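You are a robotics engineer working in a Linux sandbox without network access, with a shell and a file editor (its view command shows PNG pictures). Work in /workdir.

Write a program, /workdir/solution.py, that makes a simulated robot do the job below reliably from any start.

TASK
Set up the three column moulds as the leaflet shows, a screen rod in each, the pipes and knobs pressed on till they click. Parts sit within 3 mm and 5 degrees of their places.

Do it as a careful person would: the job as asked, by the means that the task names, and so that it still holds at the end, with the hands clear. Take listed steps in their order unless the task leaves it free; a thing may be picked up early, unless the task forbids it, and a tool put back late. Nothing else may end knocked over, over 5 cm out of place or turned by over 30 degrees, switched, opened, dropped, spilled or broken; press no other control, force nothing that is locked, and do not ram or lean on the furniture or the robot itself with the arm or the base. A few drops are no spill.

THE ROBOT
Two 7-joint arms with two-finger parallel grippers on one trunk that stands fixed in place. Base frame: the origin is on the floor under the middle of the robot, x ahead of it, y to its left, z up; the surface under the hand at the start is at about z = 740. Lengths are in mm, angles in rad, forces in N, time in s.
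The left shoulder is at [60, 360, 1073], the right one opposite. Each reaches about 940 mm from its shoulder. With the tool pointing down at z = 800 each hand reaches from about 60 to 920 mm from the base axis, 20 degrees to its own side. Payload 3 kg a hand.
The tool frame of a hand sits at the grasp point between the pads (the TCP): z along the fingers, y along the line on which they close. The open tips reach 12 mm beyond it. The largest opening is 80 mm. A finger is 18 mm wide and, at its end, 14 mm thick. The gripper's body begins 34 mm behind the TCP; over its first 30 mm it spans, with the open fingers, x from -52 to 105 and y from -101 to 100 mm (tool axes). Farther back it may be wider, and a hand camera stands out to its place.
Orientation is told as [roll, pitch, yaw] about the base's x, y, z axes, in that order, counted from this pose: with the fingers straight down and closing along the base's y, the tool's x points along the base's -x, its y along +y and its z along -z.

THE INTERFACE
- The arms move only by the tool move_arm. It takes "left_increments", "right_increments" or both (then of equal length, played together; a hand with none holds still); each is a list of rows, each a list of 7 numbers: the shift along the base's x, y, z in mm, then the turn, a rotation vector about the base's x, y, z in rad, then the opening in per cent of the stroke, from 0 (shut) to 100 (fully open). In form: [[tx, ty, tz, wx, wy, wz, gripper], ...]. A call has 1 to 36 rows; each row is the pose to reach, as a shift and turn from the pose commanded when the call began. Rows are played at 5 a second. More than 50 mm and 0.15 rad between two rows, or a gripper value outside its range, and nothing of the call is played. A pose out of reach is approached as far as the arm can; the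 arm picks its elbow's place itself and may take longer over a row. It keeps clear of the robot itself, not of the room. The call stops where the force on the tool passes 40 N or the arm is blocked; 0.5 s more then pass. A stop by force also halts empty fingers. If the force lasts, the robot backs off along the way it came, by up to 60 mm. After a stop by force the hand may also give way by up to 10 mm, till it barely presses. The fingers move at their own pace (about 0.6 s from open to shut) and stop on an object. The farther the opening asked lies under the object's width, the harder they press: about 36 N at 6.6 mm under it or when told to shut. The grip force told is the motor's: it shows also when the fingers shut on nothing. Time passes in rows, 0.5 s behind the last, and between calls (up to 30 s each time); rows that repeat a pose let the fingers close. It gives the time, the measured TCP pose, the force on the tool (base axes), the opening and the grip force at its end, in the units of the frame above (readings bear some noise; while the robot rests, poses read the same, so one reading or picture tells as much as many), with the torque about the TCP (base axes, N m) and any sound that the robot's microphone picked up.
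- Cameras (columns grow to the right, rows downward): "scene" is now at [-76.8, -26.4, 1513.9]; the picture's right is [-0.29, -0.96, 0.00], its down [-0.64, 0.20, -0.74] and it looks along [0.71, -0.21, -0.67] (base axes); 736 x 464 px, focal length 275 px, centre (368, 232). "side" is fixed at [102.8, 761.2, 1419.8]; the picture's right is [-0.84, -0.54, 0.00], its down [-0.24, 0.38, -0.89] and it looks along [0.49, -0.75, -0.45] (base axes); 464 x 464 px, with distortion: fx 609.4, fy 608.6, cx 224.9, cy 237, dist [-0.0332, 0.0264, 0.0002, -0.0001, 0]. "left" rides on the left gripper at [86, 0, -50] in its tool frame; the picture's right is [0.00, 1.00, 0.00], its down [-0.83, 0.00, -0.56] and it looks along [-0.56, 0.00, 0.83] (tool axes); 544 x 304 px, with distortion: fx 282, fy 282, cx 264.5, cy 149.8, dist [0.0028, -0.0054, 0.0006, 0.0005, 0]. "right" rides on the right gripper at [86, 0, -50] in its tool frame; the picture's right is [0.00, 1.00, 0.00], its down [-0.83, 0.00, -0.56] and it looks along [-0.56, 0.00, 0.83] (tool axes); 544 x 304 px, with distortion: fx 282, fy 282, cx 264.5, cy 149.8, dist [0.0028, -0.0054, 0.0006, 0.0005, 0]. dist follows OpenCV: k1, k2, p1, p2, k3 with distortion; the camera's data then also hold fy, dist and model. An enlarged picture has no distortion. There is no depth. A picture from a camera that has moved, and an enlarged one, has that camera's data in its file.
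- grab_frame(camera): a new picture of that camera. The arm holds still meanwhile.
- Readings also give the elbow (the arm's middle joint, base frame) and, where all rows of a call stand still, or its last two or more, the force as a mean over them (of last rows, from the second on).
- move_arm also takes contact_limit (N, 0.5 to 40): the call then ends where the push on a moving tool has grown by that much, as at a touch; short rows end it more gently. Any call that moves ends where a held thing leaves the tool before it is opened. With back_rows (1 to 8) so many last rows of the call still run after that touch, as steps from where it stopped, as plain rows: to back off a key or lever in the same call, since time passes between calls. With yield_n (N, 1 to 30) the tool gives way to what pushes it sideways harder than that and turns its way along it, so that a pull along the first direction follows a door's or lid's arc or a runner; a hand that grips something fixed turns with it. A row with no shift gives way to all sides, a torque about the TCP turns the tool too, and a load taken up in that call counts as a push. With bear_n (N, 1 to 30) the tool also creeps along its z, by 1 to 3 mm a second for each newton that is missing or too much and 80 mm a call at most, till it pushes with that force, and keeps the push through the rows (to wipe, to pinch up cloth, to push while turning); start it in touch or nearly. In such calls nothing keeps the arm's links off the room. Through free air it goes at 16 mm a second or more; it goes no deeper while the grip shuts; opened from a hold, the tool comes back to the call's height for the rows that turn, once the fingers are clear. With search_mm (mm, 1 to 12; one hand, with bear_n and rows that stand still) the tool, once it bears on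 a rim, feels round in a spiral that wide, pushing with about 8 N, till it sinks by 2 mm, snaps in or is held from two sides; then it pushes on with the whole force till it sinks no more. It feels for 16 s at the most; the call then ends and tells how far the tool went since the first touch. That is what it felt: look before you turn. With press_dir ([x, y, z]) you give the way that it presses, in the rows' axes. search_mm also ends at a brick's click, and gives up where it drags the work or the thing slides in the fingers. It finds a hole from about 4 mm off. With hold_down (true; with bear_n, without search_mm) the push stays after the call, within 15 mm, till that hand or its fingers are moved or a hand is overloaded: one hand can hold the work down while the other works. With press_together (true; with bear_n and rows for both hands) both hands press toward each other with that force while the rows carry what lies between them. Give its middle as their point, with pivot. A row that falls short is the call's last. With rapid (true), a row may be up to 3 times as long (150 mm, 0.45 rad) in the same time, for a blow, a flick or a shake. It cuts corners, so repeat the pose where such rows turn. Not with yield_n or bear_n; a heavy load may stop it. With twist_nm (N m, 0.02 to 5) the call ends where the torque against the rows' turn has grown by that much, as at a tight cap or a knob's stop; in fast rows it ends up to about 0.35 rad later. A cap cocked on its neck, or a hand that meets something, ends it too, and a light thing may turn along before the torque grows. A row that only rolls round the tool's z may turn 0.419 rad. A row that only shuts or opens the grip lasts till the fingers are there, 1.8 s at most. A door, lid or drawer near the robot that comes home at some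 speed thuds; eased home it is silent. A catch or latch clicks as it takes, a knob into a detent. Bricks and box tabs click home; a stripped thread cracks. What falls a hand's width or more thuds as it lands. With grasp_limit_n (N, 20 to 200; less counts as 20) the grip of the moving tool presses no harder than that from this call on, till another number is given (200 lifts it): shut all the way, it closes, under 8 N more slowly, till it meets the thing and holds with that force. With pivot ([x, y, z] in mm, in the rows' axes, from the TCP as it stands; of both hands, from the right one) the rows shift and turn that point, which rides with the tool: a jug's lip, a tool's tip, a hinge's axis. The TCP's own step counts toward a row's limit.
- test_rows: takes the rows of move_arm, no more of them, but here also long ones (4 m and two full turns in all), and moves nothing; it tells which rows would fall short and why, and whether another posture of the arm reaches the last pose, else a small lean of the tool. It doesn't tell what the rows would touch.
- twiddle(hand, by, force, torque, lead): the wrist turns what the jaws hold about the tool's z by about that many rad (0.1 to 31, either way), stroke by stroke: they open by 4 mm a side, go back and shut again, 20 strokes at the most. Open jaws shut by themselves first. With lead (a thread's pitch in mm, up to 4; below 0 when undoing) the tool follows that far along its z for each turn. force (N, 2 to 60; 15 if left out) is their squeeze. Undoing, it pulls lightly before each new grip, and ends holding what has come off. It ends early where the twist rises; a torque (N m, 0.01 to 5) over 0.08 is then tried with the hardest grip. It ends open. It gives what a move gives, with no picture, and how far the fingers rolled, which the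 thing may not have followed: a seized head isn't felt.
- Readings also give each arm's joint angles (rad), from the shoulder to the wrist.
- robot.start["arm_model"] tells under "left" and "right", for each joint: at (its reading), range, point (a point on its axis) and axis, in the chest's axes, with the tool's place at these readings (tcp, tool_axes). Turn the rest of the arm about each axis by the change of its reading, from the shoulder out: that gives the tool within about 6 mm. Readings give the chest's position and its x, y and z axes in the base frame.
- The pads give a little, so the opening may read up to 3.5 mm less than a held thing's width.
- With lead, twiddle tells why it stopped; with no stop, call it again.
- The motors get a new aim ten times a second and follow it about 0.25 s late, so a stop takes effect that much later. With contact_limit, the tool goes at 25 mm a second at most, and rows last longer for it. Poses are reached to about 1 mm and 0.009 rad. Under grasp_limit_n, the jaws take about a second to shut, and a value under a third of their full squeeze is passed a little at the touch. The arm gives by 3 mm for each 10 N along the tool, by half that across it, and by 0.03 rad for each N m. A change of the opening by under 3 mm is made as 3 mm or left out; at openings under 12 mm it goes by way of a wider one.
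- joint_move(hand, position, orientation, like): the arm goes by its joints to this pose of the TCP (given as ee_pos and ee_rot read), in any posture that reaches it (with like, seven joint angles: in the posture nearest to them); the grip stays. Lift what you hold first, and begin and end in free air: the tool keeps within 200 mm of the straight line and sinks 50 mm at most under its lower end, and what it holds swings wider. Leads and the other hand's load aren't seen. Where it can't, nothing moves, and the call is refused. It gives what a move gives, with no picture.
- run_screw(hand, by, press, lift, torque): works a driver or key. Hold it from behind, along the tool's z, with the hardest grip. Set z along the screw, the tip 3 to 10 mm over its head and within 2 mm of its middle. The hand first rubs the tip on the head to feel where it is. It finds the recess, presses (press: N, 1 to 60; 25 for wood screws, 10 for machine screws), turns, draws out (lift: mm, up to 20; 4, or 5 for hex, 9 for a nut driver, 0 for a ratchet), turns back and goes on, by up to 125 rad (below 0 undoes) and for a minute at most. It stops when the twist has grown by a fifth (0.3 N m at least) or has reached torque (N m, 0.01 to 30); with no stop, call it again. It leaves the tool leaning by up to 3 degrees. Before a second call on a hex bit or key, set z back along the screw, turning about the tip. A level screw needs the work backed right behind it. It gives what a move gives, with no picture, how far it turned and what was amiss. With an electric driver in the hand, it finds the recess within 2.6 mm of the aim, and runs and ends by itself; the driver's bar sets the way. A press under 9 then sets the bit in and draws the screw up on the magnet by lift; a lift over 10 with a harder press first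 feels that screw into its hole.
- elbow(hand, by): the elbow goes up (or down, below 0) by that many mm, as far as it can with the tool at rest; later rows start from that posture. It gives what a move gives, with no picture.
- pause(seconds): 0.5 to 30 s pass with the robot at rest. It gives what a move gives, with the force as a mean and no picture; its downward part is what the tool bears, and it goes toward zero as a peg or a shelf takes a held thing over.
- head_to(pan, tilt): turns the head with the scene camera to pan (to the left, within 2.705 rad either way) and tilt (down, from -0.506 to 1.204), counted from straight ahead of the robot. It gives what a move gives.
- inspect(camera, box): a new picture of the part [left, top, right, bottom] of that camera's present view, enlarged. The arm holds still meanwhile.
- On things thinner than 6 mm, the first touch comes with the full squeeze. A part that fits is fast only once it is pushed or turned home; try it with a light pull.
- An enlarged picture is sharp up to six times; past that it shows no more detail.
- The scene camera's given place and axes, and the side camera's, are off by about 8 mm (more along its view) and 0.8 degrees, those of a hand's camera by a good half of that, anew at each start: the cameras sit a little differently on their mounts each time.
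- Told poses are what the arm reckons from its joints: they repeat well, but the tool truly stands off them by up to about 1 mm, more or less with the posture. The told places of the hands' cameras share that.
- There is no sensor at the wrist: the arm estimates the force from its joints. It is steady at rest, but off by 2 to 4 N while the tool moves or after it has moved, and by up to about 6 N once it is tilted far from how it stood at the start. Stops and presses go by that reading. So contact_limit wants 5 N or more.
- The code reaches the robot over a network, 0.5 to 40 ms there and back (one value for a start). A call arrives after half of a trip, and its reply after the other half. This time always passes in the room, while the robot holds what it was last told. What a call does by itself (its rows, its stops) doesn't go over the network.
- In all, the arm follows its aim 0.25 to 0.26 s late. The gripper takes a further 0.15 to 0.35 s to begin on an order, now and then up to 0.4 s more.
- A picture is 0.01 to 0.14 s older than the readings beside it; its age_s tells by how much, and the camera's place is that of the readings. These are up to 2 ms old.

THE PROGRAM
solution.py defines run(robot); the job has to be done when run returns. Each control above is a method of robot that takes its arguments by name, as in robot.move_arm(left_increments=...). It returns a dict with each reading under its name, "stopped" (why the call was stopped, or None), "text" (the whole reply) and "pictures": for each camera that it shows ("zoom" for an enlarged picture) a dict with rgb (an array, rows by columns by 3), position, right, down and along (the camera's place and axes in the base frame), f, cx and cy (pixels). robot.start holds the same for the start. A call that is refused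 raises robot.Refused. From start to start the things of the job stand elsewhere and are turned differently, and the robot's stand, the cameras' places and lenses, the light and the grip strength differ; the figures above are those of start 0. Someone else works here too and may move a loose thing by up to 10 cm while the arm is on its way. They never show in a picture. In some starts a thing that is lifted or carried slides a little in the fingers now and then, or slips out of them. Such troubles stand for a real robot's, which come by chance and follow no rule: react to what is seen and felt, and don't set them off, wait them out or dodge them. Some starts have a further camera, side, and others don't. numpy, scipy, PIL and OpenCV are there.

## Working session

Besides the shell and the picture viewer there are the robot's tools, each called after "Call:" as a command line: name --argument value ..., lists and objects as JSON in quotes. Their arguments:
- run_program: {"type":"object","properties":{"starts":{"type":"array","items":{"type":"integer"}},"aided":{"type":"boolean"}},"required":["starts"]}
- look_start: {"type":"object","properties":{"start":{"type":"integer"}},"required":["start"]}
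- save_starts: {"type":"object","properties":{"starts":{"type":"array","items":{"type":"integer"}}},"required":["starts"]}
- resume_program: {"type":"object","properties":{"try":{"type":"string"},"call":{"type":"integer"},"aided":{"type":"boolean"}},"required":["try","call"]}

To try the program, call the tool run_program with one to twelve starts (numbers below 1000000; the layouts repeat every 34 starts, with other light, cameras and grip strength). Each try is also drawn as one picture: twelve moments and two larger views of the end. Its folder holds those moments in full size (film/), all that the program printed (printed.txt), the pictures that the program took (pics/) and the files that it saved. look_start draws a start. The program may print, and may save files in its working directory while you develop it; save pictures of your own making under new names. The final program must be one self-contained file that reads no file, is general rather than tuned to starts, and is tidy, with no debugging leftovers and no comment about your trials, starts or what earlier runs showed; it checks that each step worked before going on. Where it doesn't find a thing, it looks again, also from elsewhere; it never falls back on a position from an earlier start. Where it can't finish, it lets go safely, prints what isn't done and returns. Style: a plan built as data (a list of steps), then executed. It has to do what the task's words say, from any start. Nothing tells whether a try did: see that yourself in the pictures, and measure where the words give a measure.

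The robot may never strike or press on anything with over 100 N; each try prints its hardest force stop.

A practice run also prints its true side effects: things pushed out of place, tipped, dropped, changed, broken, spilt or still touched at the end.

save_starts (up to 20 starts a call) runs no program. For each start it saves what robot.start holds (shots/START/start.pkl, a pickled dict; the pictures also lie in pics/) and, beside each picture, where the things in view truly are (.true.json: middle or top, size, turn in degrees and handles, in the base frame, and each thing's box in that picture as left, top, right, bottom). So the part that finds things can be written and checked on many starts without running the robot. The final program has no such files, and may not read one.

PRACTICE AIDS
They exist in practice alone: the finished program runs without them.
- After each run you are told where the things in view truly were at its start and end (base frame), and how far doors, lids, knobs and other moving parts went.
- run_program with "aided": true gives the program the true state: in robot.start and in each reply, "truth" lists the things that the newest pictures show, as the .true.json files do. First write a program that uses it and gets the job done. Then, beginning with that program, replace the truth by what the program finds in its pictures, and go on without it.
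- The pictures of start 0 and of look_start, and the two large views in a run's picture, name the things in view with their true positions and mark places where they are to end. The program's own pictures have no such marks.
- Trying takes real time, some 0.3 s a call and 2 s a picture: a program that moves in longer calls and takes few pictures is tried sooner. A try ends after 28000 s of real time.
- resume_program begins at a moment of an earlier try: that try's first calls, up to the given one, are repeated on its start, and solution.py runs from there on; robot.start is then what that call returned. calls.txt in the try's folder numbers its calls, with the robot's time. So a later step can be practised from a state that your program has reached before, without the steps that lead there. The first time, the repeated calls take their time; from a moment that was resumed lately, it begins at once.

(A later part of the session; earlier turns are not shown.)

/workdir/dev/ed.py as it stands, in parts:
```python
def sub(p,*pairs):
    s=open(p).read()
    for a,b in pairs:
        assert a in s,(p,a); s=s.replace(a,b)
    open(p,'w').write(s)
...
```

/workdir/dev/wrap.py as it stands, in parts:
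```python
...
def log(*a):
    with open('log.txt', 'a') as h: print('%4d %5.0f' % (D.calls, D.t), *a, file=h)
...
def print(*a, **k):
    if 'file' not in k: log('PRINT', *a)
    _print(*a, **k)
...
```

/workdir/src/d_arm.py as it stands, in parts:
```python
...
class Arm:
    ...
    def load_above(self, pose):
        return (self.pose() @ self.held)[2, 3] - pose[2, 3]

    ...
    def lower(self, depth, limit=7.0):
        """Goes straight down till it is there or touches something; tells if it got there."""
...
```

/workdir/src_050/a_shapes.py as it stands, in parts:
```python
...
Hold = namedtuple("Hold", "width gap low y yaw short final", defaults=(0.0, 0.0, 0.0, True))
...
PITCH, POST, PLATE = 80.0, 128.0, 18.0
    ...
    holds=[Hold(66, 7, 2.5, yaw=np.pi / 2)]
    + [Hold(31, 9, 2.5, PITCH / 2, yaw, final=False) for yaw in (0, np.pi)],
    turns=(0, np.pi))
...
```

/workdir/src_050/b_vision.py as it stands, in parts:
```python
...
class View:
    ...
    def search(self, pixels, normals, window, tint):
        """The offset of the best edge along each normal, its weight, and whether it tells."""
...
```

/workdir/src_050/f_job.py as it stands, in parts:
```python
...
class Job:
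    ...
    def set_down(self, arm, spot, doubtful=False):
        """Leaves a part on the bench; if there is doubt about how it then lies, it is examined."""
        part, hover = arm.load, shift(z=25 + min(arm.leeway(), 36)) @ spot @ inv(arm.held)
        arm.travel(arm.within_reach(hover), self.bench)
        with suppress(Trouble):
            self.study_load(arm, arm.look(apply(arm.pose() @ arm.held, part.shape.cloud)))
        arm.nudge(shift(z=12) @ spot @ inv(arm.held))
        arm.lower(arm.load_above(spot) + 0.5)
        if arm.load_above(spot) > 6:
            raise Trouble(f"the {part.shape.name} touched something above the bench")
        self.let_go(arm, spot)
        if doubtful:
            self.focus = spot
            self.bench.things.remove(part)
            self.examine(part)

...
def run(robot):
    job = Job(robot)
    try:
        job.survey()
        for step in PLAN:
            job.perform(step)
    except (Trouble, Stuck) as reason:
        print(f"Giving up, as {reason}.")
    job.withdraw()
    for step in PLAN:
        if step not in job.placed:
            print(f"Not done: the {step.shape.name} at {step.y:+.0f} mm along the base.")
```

```bash
cd /workdir; sed -n 101,112p runs/052_start229/log.txt | cut -c1-200; sed -n 49,60p runs/052_start78/log.txt | cut -c1-200; sed -n 84,90p runs/052_start78/calls.txt; grep -l "its limit" runs/*/log.txt | wc -l; ls runs/*/log.txt | wc -l; grep -H -B1 "passed its limit" runs/*/log.txt | grep -v "^--" | grep -E "^runs/[^ ]*log.txt[-:] +[0-9]+ " | cut -c1-190
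```

```text
left_gripper_force: 0.0
left_joint angles: [0.016, -0.497, -0.175, 2.487, -0.091, 1.147, -0.101]
left_elbow: [-19.0, 375.1, 1389.9]
right_ee_pos: [653.2, -100.9, 752.8]
right_ee_rot: [-0.002, -0.003, 0.522]
right_force: [0.8, -2.2, 2.8]
right_mean force: [-0.23, -3.87, 5.93]
right_ft_torque: [0.49, 0.3, 0.01]
right_gripper_width: 41.4
right_gripper_force: 0.6
right_joint angles: [0.325, 0.787, 0.089, 1.785, -0.119, 0.571, -0.035]
right_elbow: [324.9, -263.0, 1237.9]
left_gripper_force: 0.1
left_joint angles: [-0.126, -0.487, -0.044, 2.484, -0.024, 1.145, -0.154]
left_elbow: [-14.9, 353.9, 1390.8]
right_ee_pos: [600.3, -184.3, 776.9]
right_ee_rot: [0.009, -0.321, 1.541]
right_force: [-2.5, -3.2, -1.8]
right_mean force: [-2.01, -1.62, 1.8]
right_ft_torque: [0.33, -0.1, -0.08]
right_gripper_width: 51.2
right_gripper_force: 0.0
right_joint angles: [-0.099, 0.604, 0.372, 2.166, 0.312, 0.351, -1.628]
right_elbow: [305.0, -353.9, 1289.0]
84 151.8 s grab_frame
85 152.8 s move_arm
86 154.7 s move_arm
87 155.7 s move_arm
88 157.4 s move_arm
89 165.0 s move_arm
90 165.0 s inspect
10
124
runs/015_start13/log.txt- 371   513    inhand [ 0.12 -1.05  0.31] [-159.   -3.    2.] 0.63 0.90 true[623.0, -88.0, 779.0] tilt 8 d=[ 0.63 -0.46 -0.29]
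runs/015_start13/log.txt: 373   516       ! stopped in row 3 (right hand): the force on the tool passed its limit at 40 N (the reading ['stops so far: 1, the hardest at 40 N']
runs/015_start13/log.txt- 393   549    let go F [-0.8 -0.2  5. ] tcp [ 625.9  -127.97  754.6 ] w 29.5
runs/015_start13/log.txt: 394   550       ! stopped in row 1 (right hand): the force on the tool passed its limit at 40 N (the reading ['stops so far: 2, the hardest at 40 N']
runs/015_start13/log.txt- 724  1032    let go F [-2.8  0.9  3.2] tcp [771.7  -55.77 754.4 ] w 4.8
runs/015_start13/log.txt: 725  1033       ! stopped in row 1 (right hand): the force on the tool passed its limit at 40 N (the reading ['stops so far: 3, the hardest at 40 N']
runs/019_start12/log.txt-  79   133    suspects bung ['[ 650.76 -687.58  757.  ] 0 (1.00 0.99)'] cpu 1
runs/019_start12/log.txt:  84   142       ! stopped in row 10 (right hand): the force on the tool passed its limit at 40 N (the readin []
runs/019_start12/log.txt- 128   221    let go F [-0.6 -0.2  7.3] tcp [ 622.6 -711.4  768.1] w 54.4
runs/019_start12/log.txt: 136   237       ! stopped in row 8 (right hand): the force on the tool passed its limit at 40 N (the reading []
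runs/019_start12/log.txt- 144   253    held [0.17 0.02 0.17] [ 3. -4. -4.] w 54.9 grip 34.2
runs/019_start12/log.txt: 145   259       ! stopped in row 25 (right hand): the force on the tool passed its limit at 40 N (the readin []
runs/019_start12/log.txt- 150   268    let go F [-0.3  0.4  2.4] tcp [ 650.4 -692.   772.3] w 54.9
runs/019_start12/log.txt: 158   284       ! stopped in row 10 (right hand): the force on the tool passed its limit at 40 N (the readin []
runs/019_start12/log.txt- 171   312    let go F [-0.7 -1.8  5. ] tcp [ 600.2 -712.4  765.9] w 55.0
runs/019_start12/log.txt: 179   327       ! stopped in row 8 (right hand): the force on the tool passed its limit at 40 N (the reading []
runs/019_start12/log.txt- 180   327 fetch right bung [ 571.55 -708.07] lean 2.76 hold 56 0.0 [ 597.83 -695.48] cost 114
runs/019_start12/log.txt: 181   332       ! stopped in row 3 (right hand): the force on the tool passed its limit at 40 N (the reading []
runs/019_start12/log.txt- 182   332 fetch right bung [ 571.55 -708.07] lean 2.76 hold 56 0.0 [ 597.83 -695.48] cost 114
runs/019_start12/log.txt: 183   336       ! stopped in row 3 (right hand): the force on the tool passed its limit at 40 N (the reading []
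runs/019_start12/log.txt- 196   361    let go F [-0.7  0.4  7.7] tcp [ 599.5 -714.1  768.3] w 55.0
runs/019_start12/log.txt: 204   376       ! stopped in row 7 (right hand): the force on the tool passed its limit at 40 N (the reading []
runs/019_start12/log.txt- 205   376 fetch right bung [ 605.66 -761.58] lean 2.16 hold 56 0.0 [ 591.5  -697.28] cost 149
runs/019_start12/log.txt: 206   381       ! stopped in row 2 (right hand): the force on the tool passed its limit at 40 N (the reading []
runs/019_start12/log.txt- 207   381 fetch right bung [ 605.66 -761.58] lean 2.16 hold 56 0.0 [ 591.5  -697.28] cost 149
runs/019_start12/log.txt: 208   386       ! stopped in row 3 (right hand): the force on the tool passed its limit at 40 N (the reading []
runs/019_start12/log.txt- 209   386 fetch right bung [ 605.66 -761.58] lean 2.16 hold 56 0.0 [ 591.5  -697.28] cost 149
runs/019_start12/log.txt: 210   391       ! stopped in row 2 (right hand): the force on the tool passed its limit at 40 N (the reading []
runs/019_start12/log.txt- 211   391 fetch right bung [ 605.66 -761.58] lean 2.16 hold 56 0.0 [ 591.5  -697.28] cost 149
runs/019_start12/log.txt: 212   396       ! stopped in row 3 (right hand): the force on the tool passed its limit at 40 N (the reading []
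runs/019_start12/log.txt- 213   396 fetch right bung [ 605.66 -761.58] lean 2.16 hold 56 0.0 [ 591.5  -697.28] cost 149
runs/019_start12/log.txt: 214   401       ! stopped in row 3 (right hand): the force on the tool passed its limit at 40 N (the reading []
runs/019_start12/log.txt- 215   401 fetch right bung [ 605.66 -761.58] lean 2.16 hold 56 0.0 [ 591.5  -697.28] cost 149
runs/019_start12/log.txt: 216   406       ! stopped in row 3 (right hand): the force on the tool passed its limit at 40 N (the reading []
runs/019_start12/log.txt- 224   421    held [ 0.48 -0.03  0.1 ] [-0.  3.  5.] w 54.8 grip 33.5
runs/019_start12/log.txt: 225   426       ! stopped in row 24 (right hand): the force on the tool passed its limit at 40 N (the readin []
runs/019_start12/log.txt- 230   435    let go F [-0.6 -0.2  3.6] tcp [ 649.7 -691.7  772. ] w 54.8
runs/019_start12/log.txt: 238   450       ! stopped in row 11 (right hand): the force on the tool passed its limit at 40 N (the readin []
runs/019_start18/log.txt- 120   179    let go F [-0.8 -0.3 -0.3] tcp [ 624.4 -713.3  773.7] w 55.0
runs/019_start18/log.txt: 128   195       ! stopped in row 8 (right hand): the force on the tool passed its limit at 40 N (the reading []
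runs/019_start18/log.txt- 141   224    let go F [-0.1  1.5 -1.7] tcp [ 639.6 -684.1  772. ] w 54.3
runs/019_start18/log.txt: 148   237       ! stopped in row 11 (right hand): the force on the tool passed its limit at 40 N (the readin []
runs/019_start18/log.txt- 161   264    let go F [-0.1 -1.4  3.7] tcp [ 624.3 -713.1  766.4] w 54.6
runs/019_start18/log.txt: 169   281       ! stopped in row 8 (right hand): the force on the tool passed its limit at 40 N (the reading []
runs/022_start42/log.txt- 182   266    let go F [-0.5 -1.2  4.9] tcp [672.8 -95.7 753.9] w 29.3
runs/022_start42/log.txt: 183   267       ! stopped in row 1 (right hand): the force on the tool passed its limit at 40 N (the reading []
runs/022_start44/log.txt-  69   115    aim [-0.66 -0.25  0.18] ['0.35 0.63']
runs/022_start44/log.txt:  72   118       ! stopped in row 2 (right hand): the force on the tool passed its limit at 56 N (the reading []
runs/022_start44/log.txt- 120   193    aim [-0.44 -0.37  0.12] ['0.35 0.71']
runs/022_start44/log.txt: 123   196       ! stopped in row 2 (right hand): the force on the tool passed its limit at 56 N (the reading []
runs/022_start44/log.txt- 181   280    aim [-0.51 -0.44  0.14] ['0.36 0.76']
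runs/022_start44/log.txt: 184   283       ! stopped in row 2 (right hand): the force on the tool passed its limit at 40 N (the reading []
runs/022_start44/log.txt- 232   359    aim [-0.29  0.12  0.17] ['0.32 0.69']
runs/022_start44/log.txt: 234   361       ! stopped in row 2 (right hand): the force on the tool passed its limit at 42 N (the reading []
runs/022_start44/log.txt- 283   440    aim [-0.6  -0.3   0.14] ['0.31 0.73']
runs/022_start44/log.txt: 286   443       ! stopped in row 2 (right hand): the force on the tool passed its limit at 50 N (the reading []
runs/022_start44/log.txt- 337   521    aim [-0.63  0.31  0.22] ['0.32 0.64']
runs/022_start44/log.txt: 340   524       ! stopped in row 2 (right hand): the force on the tool passed its limit at 51 N (the reading []
runs/022_start44/log.txt- 389   601    aim [-0.45  0.1   0.24] ['0.31 0.73']
runs/022_start44/log.txt: 392   604       ! stopped in row 2 (right hand): the force on the tool passed its limit at 49 N (the reading []
runs/022_start44/log.txt- 480   738    aim [-0.03  0.34  0.05] ['0.44 0.76']
runs/022_start44/log.txt: 483   740       ! stopped in row 2 (right hand): the force on the tool passed its limit at 48 N (the reading []
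runs/022_start44/log.txt- 532   818    aim [0.05 0.15 0.05] ['0.50 0.74']
runs/022_start44/log.txt: 535   821       ! stopped in row 2 (right hand): the force on the tool passed its limit at 60 N (the reading []
runs/022_start44/log.txt- 584   897    aim [-0.09  0.2   0.07] ['0.49 0.74']
runs/022_start44/log.txt: 587   900       ! stopped in row 2 (right hand): the force on the tool passed its limit at 55 N (the reading []
runs/022_start44/log.txt- 636   979    aim [-0.18  0.28  0.17] ['0.49 0.73']
runs/022_start44/log.txt: 639   982       ! stopped in row 2 (right hand): the force on the tool passed its limit at 49 N (the reading []
runs/022_start44/log.txt- 691  1061    aim [0.   0.68 0.09] ['0.49 0.75']
runs/022_start44/log.txt: 694  1064       ! stopped in row 2 (right hand): the force on the tool passed its limit at 54 N (the reading []
runs/022_start51/log.txt- 175   262    let go F [1.  0.4 1.8] tcp [ 672.2  -240.54  753.63] w 29.4
runs/022_start51/log.txt: 176   263       ! stopped in row 1 (right hand): the force on the tool passed its limit at 40 N (the reading []
runs/027_start41/log.txt-  66   103    sight [-0.13 -1.21] 0.90 0.91 true[833.0, -24.0, 757.0] tilt 0 d=[ 0.6  -1.07  0.  ]
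runs/027_start41/log.txt:  67   104       ! stopped in row 3 (left hand): the force on the tool passed its limit at 44 N (the readings []
runs/027_start41/log.txt-  72   113    sight [-0.22  0.19] 0.90 0.89 true[833.0, -24.0, 757.0] tilt 0 d=[ 0.38 -0.87  0.  ]
runs/027_start41/log.txt:  73   114       ! stopped in row 3 (left hand): the force on the tool passed its limit at 42 N (the readings []
runs/027_start41/log.txt-  77   122    sight [-0.   -0.39] 0.92 0.87 true[833.0, -24.0, 757.0] tilt 0 d=[ 0.38 -1.26  0.  ]
runs/027_start41/log.txt:  78   123       ! stopped in row 3 (left hand): the force on the tool passed its limit at 43 N (the readings []
runs/027_start41/log.txt-  83   132    sight [-0.01  0.05] 0.94 0.85 true[833.0, -24.0, 757.0] tilt 0 d=[ 0.37 -1.21  0.  ]
runs/027_start41/log.txt:  84   133       ! stopped in row 3 (left hand): the force on the tool passed its limit at 40 N (the readings []
runs/027_start41/log.txt-  89   142    sight [ 0.18 -0.02] 0.96 0.70 true[833.0, -24.0, 757.0] tilt 0 d=[ 0.56 -1.22  0.  ]
runs/027_start41/log.txt:  90   143       ! stopped in row 3 (left hand): the force on the tool passed its limit at 42 N (the readings []
runs/027_start41/log.txt- 109   176    sight [-0.1  0. ] 0.91 0.90 true[833.0, -24.0, 757.0] tilt 0 d=[ 0.39 -1.03  0.  ]
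runs/027_start41/log.txt: 110   177       ! stopped in row 3 (left hand): the force on the tool passed its limit at 42 N (the readings []
runs/027_start41/log.txt- 115   186    sight [-0.1   0.14] 0.91 0.92 true[833.0, -24.0, 757.0] tilt 0 d=[ 0.29 -0.89  0.  ]
runs/027_start41/log.txt: 116   187       ! stopped in row 3 (left hand): the force on the tool passed its limit at 41 N (the readings []
runs/027_start41/log.txt- 121   196    sight [-0.04 -0.05] 0.93 0.94 true[833.0, -24.0, 757.0] tilt 0 d=[ 0.25 -0.94  0.  ]
runs/027_start41/log.txt: 122   197       ! stopped in row 3 (left hand): the force on the tool passed its limit at 41 N (the readings []
runs/027_start41/log.txt- 127   205    sight [ 0.26 -0.1 ] 0.94 0.81 true[833.0, -24.0, 757.0] tilt 0 d=[ 0.51 -1.04  0.  ]
runs/027_start41/log.txt: 128   207       ! stopped in row 3 (left hand): the force on the tool passed its limit at 41 N (the readings []
runs/027_start47/log.txt- 156   225    let go F [-0.8 -0.2  3.1] tcp [660.8  -84.13 754.67] w 29.4
runs/027_start47/log.txt: 157   226       ! stopped in row 1 (right hand): the force on the tool passed its limit at 40 N (the reading []
runs/052_start229/log.txt- 164   249    let go F [-0.2 -3.6  5.2] tcp [ 652.7  -100.4   754.07] w 29.4 bend 0.57 q [ 0.32  0.79  0.09  1.78 -0.12  0.57 -0.04]
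runs/052_start229/log.txt: 165   250       ! stopped in row 1 (right hand): the force on the tool passed its limit at 40 N (the readings are from after the stop); the commanded pose is now t
runs/052_start78/log.txt-  86   155    lower True F [-2.  -1.9  0.7] tcp [ 601.4 -184.1  777.6] w 62.4
runs/052_start78/log.txt:  87   156       ! stopped in row 1 (right hand): the force on the tool passed its limit at 40 N (the readings are from after the stop); the commanded pose is now th
```

```bash
cd /workdir; python - <<'E'
import glob,re,numpy as np
rows=[]
for f in sorted(glob.glob('runs/*/log.txt')):
    L=open(f).read().split('\n')
    for i,l in enumerate(L):
        m=re.search(r'let go F \[(.*?)\] tcp \[(.*?)\] w (29\.\d)',l)
        if m:
            F=[float(x) for x in m[1].split()]; p=[float(x) for x in m[2].split()]
            rows.append((F[2],p[2],'its limit' in L[i+1],f.split('/')[1]))
a=np.array([r[:3] for r in rows],float)
print(len(a),a[:,2].sum())
for r in sorted(rows,key=lambda r:r[1]-0.3*r[0])[:30]: print(r, round(r[1]-0.3*r[0],1))
print([ (i,r) for i,r in enumerate(sorted(rows,key=lambda r:r[1]-0.3*r[0])) if r[2]])
E
```

```text
94 5.0
(7.2, 754.3, False, '012_start10') 752.1
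(5.2, 753.8, False, '011_start1') 752.2
(7.2, 754.4, False, '015_start13') 752.2
(4.5, 753.7, False, '031_start78') 752.4
(4.9, 753.9, True, '022_start42') 752.4
(5.2, 754.07, True, '052_start229') 752.5
(4.8, 754.0, False, '041_start232') 752.6
(4.6, 754.0, False, '031_start87') 752.6
(4.7, 754.1, False, '022_start48') 752.7
(5.0, 754.2, False, '022_start53') 752.7
(3.5, 753.77, False, '041_start229') 752.7
(5.7, 754.7, False, '012_start6') 753.0
(4.0, 754.2, False, '018_start13') 753.0
(1.8, 753.63, True, '022_start51') 753.1
(3.0, 754.0, False, '012_start13') 753.1
(5.0, 754.6, True, '015_start13') 753.1
(5.2, 754.73, False, '052_start30') 753.2
(2.8, 754.1, False, '015_start13') 753.3
(5.4, 754.9, False, '052_start84') 753.3
(2.9, 754.17, False, '027_start40') 753.3
(2.8, 754.2, False, '011_start4') 753.4
(4.1, 754.6, False, '044_start249') 753.4
(2.7, 754.2, False, '012_start11') 753.4
(2.7, 754.3, False, '042_start198') 753.5
(4.9, 755.0, False, '012_start1') 753.5
(1.7, 754.1, False, '041_start28') 753.6
(3.3, 754.6, False, '027_start46') 753.6
(4.6, 755.0, False, '012_start9') 753.6
(2.9, 754.5, False, '025_start39') 753.6
(2.4, 754.4, False, '031_start74') 753.7
[(4, (4.9, 753.9, True, '022_start42')), (5, (5.2, 754.07, True, '052_start229')), (13, (1.8, 753.63, True, '022_start51')), (15, (5.0, 754.6, True, '015_start13')), (31, (3.1, 754.67, True, '027_start47'))]
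```

```bash
cd /workdir; python - <<'E'
import sys; sys.path.insert(0,'dev')
from ed import sub
sub('src/a_shapes.py',("Hold(31, 9, 2.5, PITCH / 2","Hold(31, 9, 3.2, PITCH / 2"))
sub('src/f_job.py',("arm.lower(arm.load_above(spot) + 0.5)","arm.lower(arm.load_above(spot))"))
E
cat src/b_vision.py; grep -n -A25 "STEP 14" runs/052_start229/log.txt | cut -c1-200; grep -B12 -A8 "shifted" runs/052_start77/log.txt | cut -c1-200
```

```text
# ---------------------------------------------------------------- vision

CELL = 2.0
XS, YS = np.arange(480, 1040, CELL), np.arange(-880, 320, CELL)
CELLS = np.stack(np.meshgrid(XS, YS, [0.0], indexing="ij"), -1)[:, :, 0].astype(np.float32)
Edges = namedtuple("Edges", "points slopes gaps weights clear metal")


class Match(namedtuple("Match", "seen share")):
    """How much of a thing's outline a view can judge, and the share of that which it shows."""

    @property
    def merit(self):
        return self.seen * self.share


def fill(image, outline, value):
    corners = np.int32(np.clip(outline, -2e4, 2e4) * 16)
    cv2.fillConvexPoly(image, corners, value, shift=4)


def hull_of(pixels):
    return cv2.convexHull(np.float32(pixels), returnPoints=False)[:, 0]


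def blot(size, hulls, holes):
    """The mask of some convex outlines, less what shows through both ends of each hole."""
    mask = np.zeros(size, np.uint8)
    for hull in hulls:
        fill(mask, hull, 1)
    for ends in holes:
        first, second = (blot(size, [end], ()) for end in ends)
        mask[cv2.erode(first & second, np.ones((2, 2))) > 0] = 0
    return mask


def sample(image, pixels):
    pixels = np.float32(np.clip(pixels, -1e4, 1e4))
    return cv2.remap(image, pixels[..., 0], pixels[..., 1], cv2.INTER_LINEAR,
                     borderMode=cv2.BORDER_REPLICATE)


class Camera:
    """What is learnt about a hand's camera: how it is off its told pose, and the bench's colour."""

    def __init__(self):
        self.error = np.eye(4)
        self.bench = None


class View:
    """A picture with the pose of the camera and of the fingers that show in it."""

    def __init__(self, camera, picture, tool, opening):
        self.camera, self.tool = camera, tool
        self.f = picture["f"]
        self.centre = np.array([picture["cx"], picture["cy"]]) - 0.5
        rgb = np.ascontiguousarray(picture["rgb"])
        if picture.get("dist") is not None:
            lens = np.array([[self.f, 0, self.centre[0]], [0, self.f, self.centre[1]], [0, 0, 1]])
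            maps = cv2.initUndistortRectifyMap(lens, np.array(picture["dist"], float), None, lens,
                                               rgb.shape[1::-1], cv2.CV_32FC2)[0]
            rgb = sample(rgb, maps)
        self.rgb, self.size = np.float32(rgb), rgb.shape[:2]
        axes = np.column_stack([picture[name] for name in ("right", "down", "along")])
        self.told = shift(*picture["position"]) @ spin(*turn_of(axes))
        self.fingers = [apply(tool, cuboid(*(np.add(span, (-1.5, 1.5)) for span in box)))
                        for box in finger_boxes(opening)]
        if camera.bench is None:
            camera.bench = self.bench_colour()
        self.bench = camera.bench
        a, b, v = self.colours(cv2.blur(self.rgb, (3, 3))[::3, ::3])
        bare = np.hypot(a, b) < 0.06
        if bare.mean() > 0.05:
            self.bench = camera.bench * np.exp(np.clip(np.median(v[bare]), -0.4, 0.5))

    def pose(self):
        return self.told @ self.camera.error

    def project(self, points):
        """The pixels at which points show; those behind the camera land far outside."""
        local = apply(inv(self.pose()), points)
        return self.centre + self.f * local[..., :2] / np.maximum(local[..., 2:], 2.0)

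    def ground(self, pixels, height):
        """The points at a height that show at some pixels."""
        pose, flat = self.pose(), (pixels - self.centre) / self.f
        rays = flat @ pose[:3, :2].T + pose[:3, 2]
        return pose[:3, 3] + rays * (height - pose[2, 3]) / np.minimum(rays[..., 2:], -0.01)

    def grain(self, thing):
        """The size of a pixel at a thing."""
        return norm(place_of(thing.pose) - place_of(self.pose())) / self.f

    def inside(self, pixels, margin=0):
        return ((pixels > margin) & (pixels < np.array(self.size[::-1]) - 1 - margin)).all(-1)

    def bench_colour(self):
        pixels = self.project(CELLS[40:180:3, ::3] + (0, 0, BENCH))
        colours = sample(cv2.blur(self.rgb, (3, 3)), pixels)[self.inside(pixels)]
        logs = np.log(colours + 6)
        hues = logs[:, ::2] - logs[:, 1:2]
        crowd = cKDTree(hues).query_ball_point(hues, 0.04, return_length=True)
        return np.median(colours[norm(hues - hues[crowd.argmax()], axis=1) < 0.06], axis=0)

    def colours(self, rgb):
        red, green, blue = np.moveaxis(np.log((rgb + 6) / (self.bench + 6)), -1, 0)
        return red - green, blue - green, (red + green + blue) / 3

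    def mask(self, thing, pieces):
        corners = [self.project(apply(thing.pose, piece)) for piece in pieces]
        holes = [[self.project(apply(thing.pose, end)) for end in ends]
                 for ends in thing.shape.bores]
        return blot(self.size, [pixels[hull_of(pixels)] for pixels in corners], holes)

    def cover(self, things):
        """For each pixel, the top height of the tallest piece or finger that shows in it."""
        tops = np.zeros(self.size, np.float32)
        for thing in things:
            if not self.inside(self.project(thing.cloud()[::7]), -30).any():
                continue
            pieces = [piece for piece, _ in thing.shape.pieces]
            for group in [pieces] if thing.shape.bores else [[piece] for piece in pieces]:
                top = apply(thing.pose, np.vstack(group))[:, 2].max()
                np.maximum(tops, self.mask(thing, group) * np.float32(top), out=tops)
        for finger in self.fingers:
            pixels = self.project(finger)
            fill(tops, pixels[hull_of(pixels)], 1e4)
        return cv2.dilate(tops, np.ones((5, 5)))

    def outline(self, thing):
        """Yields the tint, points, pixels and outward normals of a thing's edges in this view."""
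        shape, eye = thing.shape, place_of(self.pose())
        loops = []
        for piece, tint in shape.pieces:
            points = apply(thing.pose, piece)
            loops.append((points[hull_of(self.project(points))], 1, tint))
        loops += [(apply(thing.pose, end), -1, shape.tint) for ends in shape.bores for end in ends]
        for rim, side, facing in shape.rims:
            points = apply(thing.pose, rim)
            if facing * (eye - points[0]) @ thing.pose[:3, 2] > 0:
                loops.append((points, side, "bright"))
        own = self.mask(thing, [piece for piece, _ in shape.pieces])
        step = np.clip(5 * self.grain(thing), 0.6, 1.5) * (1 if shape.round else 1.6)
        groups = {}
        for loop, side, tint in loops:
            points = resample(loop, step)
            pixels = self.project(points)
            ahead = np.roll(pixels, -1, 0) - np.roll(pixels, 1, 0)
            normals = ahead[:, ::-1] * (1, -1) / (norm(ahead, axis=1)[:, None] + 1e-9)
            normals *= side * np.sign(((pixels - pixels.mean(0)) * normals).sum())
            free = sample(own, (pixels + 2 * normals)[None])[0] == 0
            groups.setdefault(tint, []).append(
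                np.c_[points, pixels, normals][free | (tint == "bright")])
        for tint, parts in groups.items():
            table = np.vstack(parts)
            if len(table):
                yield tint, table[:, :3], table[:, 3:5], table[:, 5:]

    def edges(self, thing, window, cover):
        """Looks for the thing's edges within a window (mm) of where its pose puts them."""
        to_camera, found, total = inv(self.pose()), [], 0
        for tint, points, pixels, normals in self.outline(thing):
            total += len(points) * (tint is not None)
            keep = self.inside(pixels, 4) & (sample(cover, pixels[None])[0] < points[:, 2] + 3)
            if not keep.any():
                continue
            points, pixels, normals = points[keep], pixels[keep], normals[keep]
            local = apply(to_camera, points)
            grain = local[:, 2] / self.f
            gaps, weights, clear = self.search(pixels, normals, window / np.median(grain), tint)
            slopes = np.c_[normals, -(normals * local[:, :2]).sum(1) / local[:, 2]]
            metal = np.full(len(points), tint is None)
            found.append((points, slopes, gaps * grain, weights, clear, metal))
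        if not found:
            return None, 0.0
        edges = Edges(*(np.concatenate(column) for column in zip(*found)))
        return edges, edges.clear.sum() / max(total, 1)

    def search(self, pixels, normals, window, tint):
        """The offset of the best edge along each normal, its weight, and whether it tells."""
        window = max(window, 1.5)
        steps = np.arange(-window - 4, window + 4.1, 0.5)
        lines = pixels[:, None] + steps[:, None] * normals[:, None]
        across = (normals[:, ::-1] * (1, -1))[:, None]
        profile = sum(sample(self.rgb, lines + k * across) for k in (-1, 0, 1)) / 3
        rise = 2 * norm(ndimage.gaussian_filter1d(profile, 1.6, axis=1, order=1), axis=2)
        contrast, clear = np.ones_like(rise), np.zeros(len(pixels), bool)
        if tint:
            level = ndimage.uniform_filter1d(TINTS[tint](*self.colours(profile)), 3, axis=1)
            contrast = np.clip(np.roll(level, 5, 1) - np.roll(level, -5, 1), 0, 1)
            middle = len(steps) // 2
            clear = (level[:, middle + 5:].min(1) < 0.5) | (tint == "bright")
        before, after = np.roll(rise, 1, 1), np.roll(rise, -1, 1)
        peak = (rise >= before) & (rise > after) & (abs(steps) <= window + 1)
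        merit = peak * np.sqrt(rise) * (contrast + 0.05) * np.exp(-0.5 * (steps / window) ** 2)
        best = np.arange(len(pixels)), merit.argmax(1)
        bend = np.minimum(before[best] - 2 * rise[best] + after[best], -1e-6)
        gaps = steps[best[1]] + np.clip(0.25 * (before[best] - after[best]) / bend, -0.5, 0.5)
        weights = peak[best] * ramp(rise[best], 1.0, 5.0) * ramp(contrast[best], 0.02, 0.3)
        return gaps, weights, clear | (weights > 0.5) & (tint is not None)

    def match(self, thing, others, metal=False):
        """How well a thing's coloured pieces, or else its metal ones, show where it is put."""
        near = max(0.7, 1.1 * self.grain(thing))
        cover = self.cover([other for other in others if other is not thing])
        edges, seen = self.edges(thing, near, cover)
        judged = [] if edges is None else edges.metal if metal else edges.clear
        if np.sum(judged) < 12:
            return Match(0.0, 0.0)
        shows = (abs(edges.gaps) < near) & (edges.weights > 0.3)
        return Match(1.0 if metal else seen, shows[judged].mean())

    def unknown(self, tint, known):
        """How far each pixel has a tint, where no known thing accounts for it."""
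        return np.clip(2 * TINTS[tint](*self.colours(self.rgb)), 0, 1) * (self.cover(known) == 0)

    def from_above(self, image, height):
        """An image of this view laid onto the grid of cells at a height, and where it is valid."""
        pixels = self.project(CELLS + np.float32((0, 0, height)))
        return sample(np.float32(image), pixels), self.inside(pixels)


def fit(views, things, others, spread, windows, frame=None, camera_spread=(0,) * 6):
    """Moves things, and the camera if it is given a spread, till the outlines lie on the edges.

    A spread tells how far each of three shifts and three turns is expected to be off, along the
    base's axes at the thing's foot unless a frame is given.
    """
    camera, error = views[0].camera, views[0].camera.error
    starts = [thing.pose for thing in things]
    frames = [shift(*place_of(pose)) if frame is None else frame for pose in starts]
    scale = np.r_[camera_spread, np.tile(spread, len(things))]
    covers = {(view, thing): view.cover([other for other in others if other is not thing])
              for view in views for thing in things}
    state = np.zeros(len(scale))
    for window in windows:
        rows, gaps, weights = [], [], []
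        for (view, thing), cover in covers.items():
            edges, _ = view.edges(thing, window, cover)
            if edges is None:
                continue
            k = things.index(thing)
            own = edges.slopes @ view.pose()[:3, :3].T @ frames[k][:3, :3]
            block = np.zeros((len(own), len(scale)))
            block[:, :3] = -edges.slopes
            block[:, 3:6] = -np.cross(apply(inv(view.pose()), edges.points), edges.slopes)
            block[:, 6 * k + 6:6 * k + 9] = own
            block[:, 6 * k + 9:6 * k + 12] = np.cross(apply(inv(frames[k]), edges.points), own)
            rows.append(block * scale)
            gaps.append(edges.gaps)
            weights.append(edges.weights * np.where(edges.metal, 0.3, 1))
        if not rows:
            return
        rows, gaps, weights = np.vstack(rows), np.concatenate(gaps), np.concatenate(weights)
        step = np.zeros(len(scale))
        for slack in (1.0, 0.5, 0.3, 0.3):
            trust = 4 * weights / (1 + ((gaps - rows @ step) / (slack * window)) ** 2)
            trust /= max(1.0, window) ** 2
            step = np.linalg.solve(rows.T * trust @ rows + np.eye(len(scale)),
                                   rows.T * trust @ gaps - state)
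        state += step
        moves = [shift(*move[:3]) @ spin(*move[3:]) for move in (state * scale).reshape(-1, 6)]
        camera.error = error @ moves[0]
        for thing, start, axes, move in zip(things, starts, frames, moves[1:]):
            thing.pose = axes @ move @ inv(axes) @ start


def template(shape, pose):
    """A filter that answers to the shape seen from above, with other colours round it."""
    half = int((norm(apply(pose, shape.cloud)[:, :2], axis=1).max() + 12) / CELL)

    def flat(points):
        return apply(pose, points)[:, 1::-1] / CELL + half

    pieces = [flat(piece) for piece, tint in shape.pieces if tint]
    body = blot((2 * half + 1,) * 2, [piece[hull_of(piece)] for piece in pieces],
                [[flat(end) for end in ends] for ends in shape.bores])
    away = ndimage.distance_transform_edt(body == 0) * CELL
    border = (away > 3) & (away < 11)
    return np.float32(body / body.sum() - border / border.sum())


def candidates(view, shape, known, allowed=True, most=6):
    """Likely poses of a shape standing on the bench, the best first."""
    image, valid = view.from_above(view.unknown(shape.tint, known), BENCH + shape.level)
    image *= valid
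    poses = [spin(z=yaw) for yaw in ([0] if shape.round else np.radians(np.arange(-90, 90, 4)))]
    scores = np.array([cv2.filter2D(image, -1, template(shape, pose)) for pose in poses])
    best, found = scores.max(0) * allowed, []
    while len(found) < most and best.max() > 0.15:
        i, j = np.unravel_index(best.argmax(), best.shape)
        found.append(shift(XS[i], YS[j], BENCH) @ poses[scores[:, i, j].argmax()])
        cv2.circle(best, (int(j), int(i)), int((20 if shape.round else 50) / CELL), 0, -1)
    return found


def centroid(mask):
    moments = cv2.moments(mask, binaryImage=True)
    return np.array([moments["m10"], moments["m01"]]) / moments["m00"]


def explain(view, shape, level, patch, valid):
    """The poses, standing or fallen, in which a shape covers a patch of the picture best."""
    headings = np.linspace(0, 2 * np.pi, max(24, int(0.6 * np.ptp(shape.corners))), endpoint=False)
    centre, found = centroid(patch), []
    for tilt in (0, *shape.lies):
        rated = []
        for heading in headings[:1 if shape.round and tilt % np.pi == 0 else None]:
            thing = Thing(shape, shift(z=level) @ spin(z=heading) @ shape.lie(tilt))
            middle = apply(thing.pose, np.vstack(shape.body).mean(0))
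            target, now = view.ground(centre, middle[2]), middle
            for _ in range(2):
                thing.pose = shift(*target - now) @ thing.pose
                mask = view.mask(thing, shape.body) & valid
                now = view.ground(centroid(mask), middle[2]) if mask.any() else target
            rated.append(((mask & patch).sum() / (mask | patch).sum(), thing.pose))
        rated.sort(key=lambda pair: -pair[0])
        found += rated[:20 if shape.metal else 4]
    best = max(overlap for overlap, _ in found)
    return [pose for overlap, pose in found if overlap > max(0.45, best - 0.2)]


def guesses(view, shape, level, known, valid):
    """Poses on a level in which a shape would account for the patches of its colour in a view."""
    valid = np.uint8(valid & (view.cover(known) == 0))
    tinted = cv2.morphologyEx(np.uint8(view.unknown(shape.tint, known) > 0.5), cv2.MORPH_CLOSE,
                              np.ones((3, 3)))
    _, labels, stats, centres = cv2.connectedComponentsWithStats(tinted & valid)
    grains = norm(view.ground(centres, level) - place_of(view.pose()), axis=1) / view.f
    widths = np.sort(np.ptp(np.vstack(shape.body), axis=0))
    sizes = stats[:, cv2.CC_STAT_AREA] * grains ** 2 / (widths[1] * widths[2])
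    return [pose for label in np.nonzero((sizes > 0.06) & (sizes < 2))[0] if label
            for pose in explain(view, shape, level, np.uint8(labels == label), valid)]
222: 316   499 == STEP 14 knob 0.0
223- 316   499 fetch right knob [ 632.01 -233.31] lean 0.00 hold 23 0.0 final cost 9
224- 318   502    sight [-0.   -0.33] 0.99 0.94 true[633.0, -233.0, 751.0] tilt 0 d=[-0.99 -0.63  0.  ]
225- 320   504    sight [0. 0.] 1.00 0.00 true[649.0, -176.0, 751.0] tilt 0 d=[-16.99 -57.63   0.  ]
226- 320   504 PRINT Trying again, as a part is not where it was.
227- 320   504    missing ['knob'] focus [ 630.7  -233.4   798.07]
228- 322   508    suspects knob ['[ 647.72 -176.02  751.  ] 0 (1.00 1.00)', '[835.19 144.12 751.  ] 0 (0.55 0.74)', '[679.02  72.57 751.  ] 0 (0.46 0.73)'] cpu 0
229- 328   514    identify knob True [ 647.84 -176.22  751.  ] tilt 0 head 0 rate 0.95 3 true[649.0, -176.0, 751.0] tilt 0 d=[-1.16 -0.22  0.  ] cpu 1
230- 328   514    still missing [] adopted 0
231- 328   514 fetch right knob [ 631.31 -295.81] lean 0.00 hold 23 0.0 final cost 6
232- 330   518    sight [0.03 0.25] 1.00 0.90 true[632.0, -296.0, 751.0] tilt 0 d=[-0.65  0.43  0.  ]
233- 332   520    sight [0.1  0.17] 0.92 1.00 true[632.0, -296.0, 751.0] tilt 0 d=[-0.55  0.6   0.  ]
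234- 334   524    lower True F [ 1.1 -3.9  1.1] tcp [ 631.2  -295.2   755.37] w 40.7
235- 335   525    held [-0.23  0.03 -0.13] [ 2. -4. -1.] w 21.4 grip 35.3 q [ 0.21  0.64 -0.09  2.08  0.14  0.43 -0.12] bend 0.43
236- 337   529    inhand [-0.08 -0.87  0.86] [-0. -1. -0.] 0.24 1.00 true[824.0, -310.0, 964.0] tilt 0 d=[-1.06 -0.33  0.36]
237- 337   529    aim [ 0.02 -1.88  0.08] ['0.83 1.00']
238- 341   533    lined F [ 1.  -3.2  0.9] foot [-0.4   0.61 14.79] tilt 0 w 21.4
239- 342   534    lower True F [ 1.7 -4.7  6.2] foot [-0.05  0.61  1.59] tilt 3 w 21.4
240- 344   536       !  ['heard: snap']
241- 345   537    press [12, 16, 5] True F [ 0.9 -3.1  4.9] foot [0.57 0.21 0.59] tilt 5 w 21.4
242- 346   538    let go F [ 1.4 -3.6  4.6] foot [-0.13  0.01  0.49] tilt 5 w 21.4 bend 1.15 q [ 0.14  0.87 -0.13  1.13  0.11  1.15  0.01]
243- 349   541    seat [-0.71 -1.33  0.83] [1. 3. 0.] 0.95 0.99 true[824.0, -311.0, 923.0] tilt 0 d=[-0.87 -0.    0.83]
244- 349   541 == STEP 15 knob -80.0
245- 349   541 fetch right knob [ 647.98 -175.5 ] lean 0.00 hold 23 0.0 final cost 6
246- 351   543    sight [-0.05 -0.51] 1.00 0.80 true[649.0, -176.0, 751.0] tilt 0 d=[-1.07 -0.01  0.  ]
247- 353   546    sight [ 0.43 -0.13] 0.93 1.00 true[649.0, -176.0, 751.0] tilt 0 d=[-0.64 -0.14  0.  ]
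  45    98    sight [-0.    0.01] 1.00 0.99 true[744.0, -12.0, 757.0] tilt 0 d=[-0.54  0.92  0.  ]
  47   101    lower True F [ 0.5  0.3 -0.2] tcp [743.6 -10.7 777.4] w 61.4
  48   102    held [0.28 0.18 0.2 ] [ 5. -3.  2.] w 42.6 grip 33.2 q [ 0.45  1.28  0.1   0.73 -0.19  1.29 -0.48] bend 1.31
  50   108    inhand [-1.34  2.06 -0.01] [20. -2. -1.] 0.50 1.00 true[824.0, -309.0, 802.0] tilt 3 d=[-0.24  1.01 -0.81]
  50   108    aim [0. 0. 0.] ['0.21 0.54']
  54   112    lined F [-1.1 -0.2 -0.1] foot [-0.45 -0.06 12.78] tilt 4 w 42.6
  56   114    lower False F [ 1.   1.8 -0.1] foot [-0.17  1.67  6.98] tilt 4 w 42.6
  58   116    inhand [-0.54 -1.35 -0.02] [-48.   5.  -1.] 0.49 1.00 true[825.0, -312.0, 797.0] tilt 5 d=[-0.25  1.65 -0.76]
  58   116    aim [0. 0. 0.] ['0.19 0.59']
  62   120    lined F [-0.8  0.1 -0.7] foot [-0.28 -1.15 13.08] tilt 1 w 42.6
  64   122    lower False F [ 0.   0.7 -2.2] foot [ 0.02 -1.85  7.18] tilt 1 w 42.6
  66   123    inhand [-0.74 -4.14  0.34] [-162.   22.   -5.] 0.49 0.97 true[825.0, -315.0, 799.0] tilt 14 d=[-0.03  2.53 -1.21]
  66   123 PRINT Trying again, as the bung has shifted in the fingers.
  68   129    inhand [-2.39 -2.97  0.49] [-31.  63.  10.] 0.64 1.00 true[646.0, -355.0, 793.0] tilt 5 d=[ 0.62  0.49 -0.62]
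  70   132    lower True F [-1.8 -0.1  2.3] tcp [ 645.8 -353.1  776.6] w 42.6
  70   132    let go F [-1.8 -0.1  2.3] tcp [ 645.8 -353.1  776.6] w 42.6 bend 0.35 q [-0.02  0.58  0.03  2.13  0.06  0.35 -0.3 ]
  78   143    identify bung True [ 647.41 -352.92  757.  ] tilt 0 head 0 rate 0.94 3 true[647.0, -353.0, 757.0] tilt 0 d=[0.41 0.08 0.  ] cpu 4
  78   143 fetch right bung [ 647.41 -352.92] lean 0.00 hold 44 0.0 final cost 12
  80   150    sight [0.35 0.08] 1.00 1.00 true[647.0, -353.0, 757.0] tilt 0 d=[0.76 0.15 0.  ]
  82   153    sight [-0.61 -0.25] 0.92 0.99 true[647.0, -353.0, 757.0] tilt 0 d=[ 0.15 -0.1   0.  ]
  84   156    lower True F [-1.6 -0.5  1.3] tcp [ 646.3 -353.1  776.1] w 61.7
```

```bash
cd /workdir; grep -B22 "shifted" runs/052_start77/log.txt | grep fetch; python - <<'E'
import glob,re,collections
S=collections.defaultdict(list)
for f in sorted(glob.glob('runs/0[3-5]*/log.txt')):
    L=open(f).read().split('\n')
    for i,l in enumerate(L):
        m=re.search(r'fetch (\w+) bung .* lean (\S+) hold (\d+) (\S+) (final|\[)',l)
        if m:
            for k in L[i+1:i+8]:
                if 'fetch' in k or 'PRINT' in k: S[m[2],m[3],m[4],m[5]].append('X'); break
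                t=re.search(r'inhand .* tilt (\d+)',k)
                if t: S[m[2],m[3],m[4],m[5]].append(int(t[1])); break
for k in sorted(S): print(k,len(S[k]),collections.Counter(S[k]).most_common())
E
```

```text
  41    73 fetch right bung [743.54 -12.18] lean 0.17 hold 44 0.0 final cost 67
('0.00', '44', '0.0', '[') 1 [(0, 1)]
('0.00', '44', '0.0', 'final') 37 [(0, 27), ('X', 6), (1, 4)]
('0.17', '44', '0.0', '[') 3 [(0, 2), (1, 1)]
('0.17', '44', '0.0', 'final') 32 [(0, 26), (1, 3), ('X', 2), (3, 1)]
('0.24', '44', '0.0', '[') 4 [(0, 2), ('X', 2)]
('0.32', '44', '0.0', '[') 3 [(0, 3)]
('0.32', '44', '0.0', 'final') 46 [(0, 37), (1, 8), ('X', 1)]
('0.47', '44', '0.0', '[') 3 [(0, 3)]
('0.47', '44', '0.0', 'final') 27 [(0, 24), (1, 2), (2, 1)]
('0.47', '44', '2', '[') 2 [(0, 2)]
('0.60', '44', '0.0', '[') 4 [(0, 4)]
('0.60', '44', '0.0', 'final') 7 [(0, 6), (1, 1)]
('0.60', '44', '2', '[') 6 [(0, 4), (1, 1), ('X', 1)]
('0.60', '56', '8', '[') 2 [(0, 2)]
('0.67', '44', '0.0', '[') 9 [(0, 6), (1, 3)]
('0.67', '44', '2', '[') 3 [(0, 2), (1, 1)]
('1.45', '56', '0.0', '[') 1 [(50, 1)]
('2.15', '56', '0.0', '[') 1 [(90, 1)]
('2.90', '56', '0.0', '[') 1 [(123, 1)]
```

```bash
cd /workdir; python - <<'E'
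import sys; sys.path.insert(0,'dev')
from ed import sub
sub('src/f_job.py',("    except (Trouble, Stuck) as reason:\n        print(f\"Giving up","    except (Trouble, Stuck, robot.Refused, ArithmeticError, ValueError) as reason:\n        print(f\"Giving up"))
E
python build.py final; awk 'length>100' solution.py; python - <<'E'
import ast,re,collections
s=open('/workdir/solution.py').read(); t=ast.parse(s)
names=collections.Counter(re.findall(r'[A-Za-z_]\w*',s))
defs=[n.name for n in ast.walk(t) if isinstance(n,(ast.FunctionDef,ast.ClassDef))]
defs+=[x.id for n in ast.walk(t) if isinstance(n,ast.Assign) for tt in n.targets for x in ast.walk(tt) if isinstance(x,ast.Name)]
defs+=[x.attr for n in ast.walk(t) if isinstance(n,ast.Assign) for tt in n.targets for x in ast.walk(tt) if isinstance(x,ast.Attribute)]
defs+=[a.asname or a.name for n in ast.walk(t) if isinstance(n,(ast.Import,ast.ImportFrom)) for a in n.names]
print('unused',[d for d in set(defs) if names[d]<2])
print(re.findall(r'open\(|truth|pickle|imwrite|sleep|start\s*\d+|trial run|earlier',s))
E
python -m pyflakes solution.py 2>&1 | head; grep -n "#" solution.py | cut -c1-130; cp solution.py final_053.py; rm -rf src_053; cp -r src src_053
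```

```text
1812 lines
unused ['run', 'erode']
[]
python3.13: No module named pyflakes
21:# ---------------------------------------------------------------- geometry
107:# ---------------------------------------------------------------- the parts
109:# Colours, told by log red/green (a), log blue/green (b) and log brightness (v), all counted
110:# from the colour of the bench.
123:# A way to hold a part: the width between the pads, the gap left on each side before closing,
124:# the least height of the finger tips above the part's foot, the place along the part, the turn
125:# of the hand, how far the fingers stay short of the middle, and whether the part can be set in
126:# its place when held so.
159:# A rim is a circle, the side of it that is brighter (1 inside, -1 outside), and the way it faces.
225:# ---------------------------------------------------------------- vision
561:# ---------------------------------------------------------------- the bench
744:# ---------------------------------------------------------------- the arms
757:# The hand's body, a block on its side and its camera, as boxes in the tool frame.
766:# Hands and loads cross the bench this high above it, over the tallest loose part.
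805:        # The bias makes the hand's readings agree with the told place of its camera.
830:    # -- where the arm can be
956:    # -- moving
1069:    # -- looking
1091:# ---------------------------------------------------------------- choosing grasps
1093:# One carry: the part, taken at `source` by an arm whose tool has the pose `grip` in the part's
1094:# frame, and brought to `goal`, which is either its place or a free spot on the bench.
1244:                # A lying part is raised most easily when its top points to the shoulder.
1373:# ---------------------------------------------------------------- the job
1375:# A step sets one part at `y` along the base, with its foot `seat` above the base's foot. The part
1376:# slides in over the last `entry` mm, round or into its `guide`; it is let go `drop` above its
1377:# seat, after being pressed on if it `snaps`.
1386:# Tool poses as x, y, z, yaw and lean: in the robot's frame to park and to find the base, and from
1387:# the base's foot to calibrate a camera and to look over the bench.
1399:# Where a part is aimed, along the hand's x and y, after each time that it would not go in.
1401:# The yoke's way over the pipes' rims: toward the robot, along the base, height and tilt.
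1418:    # -- getting to know the bench
1551:    # -- taking and setting down
1644:    # -- putting in place
1744:    # -- working through the plan
```

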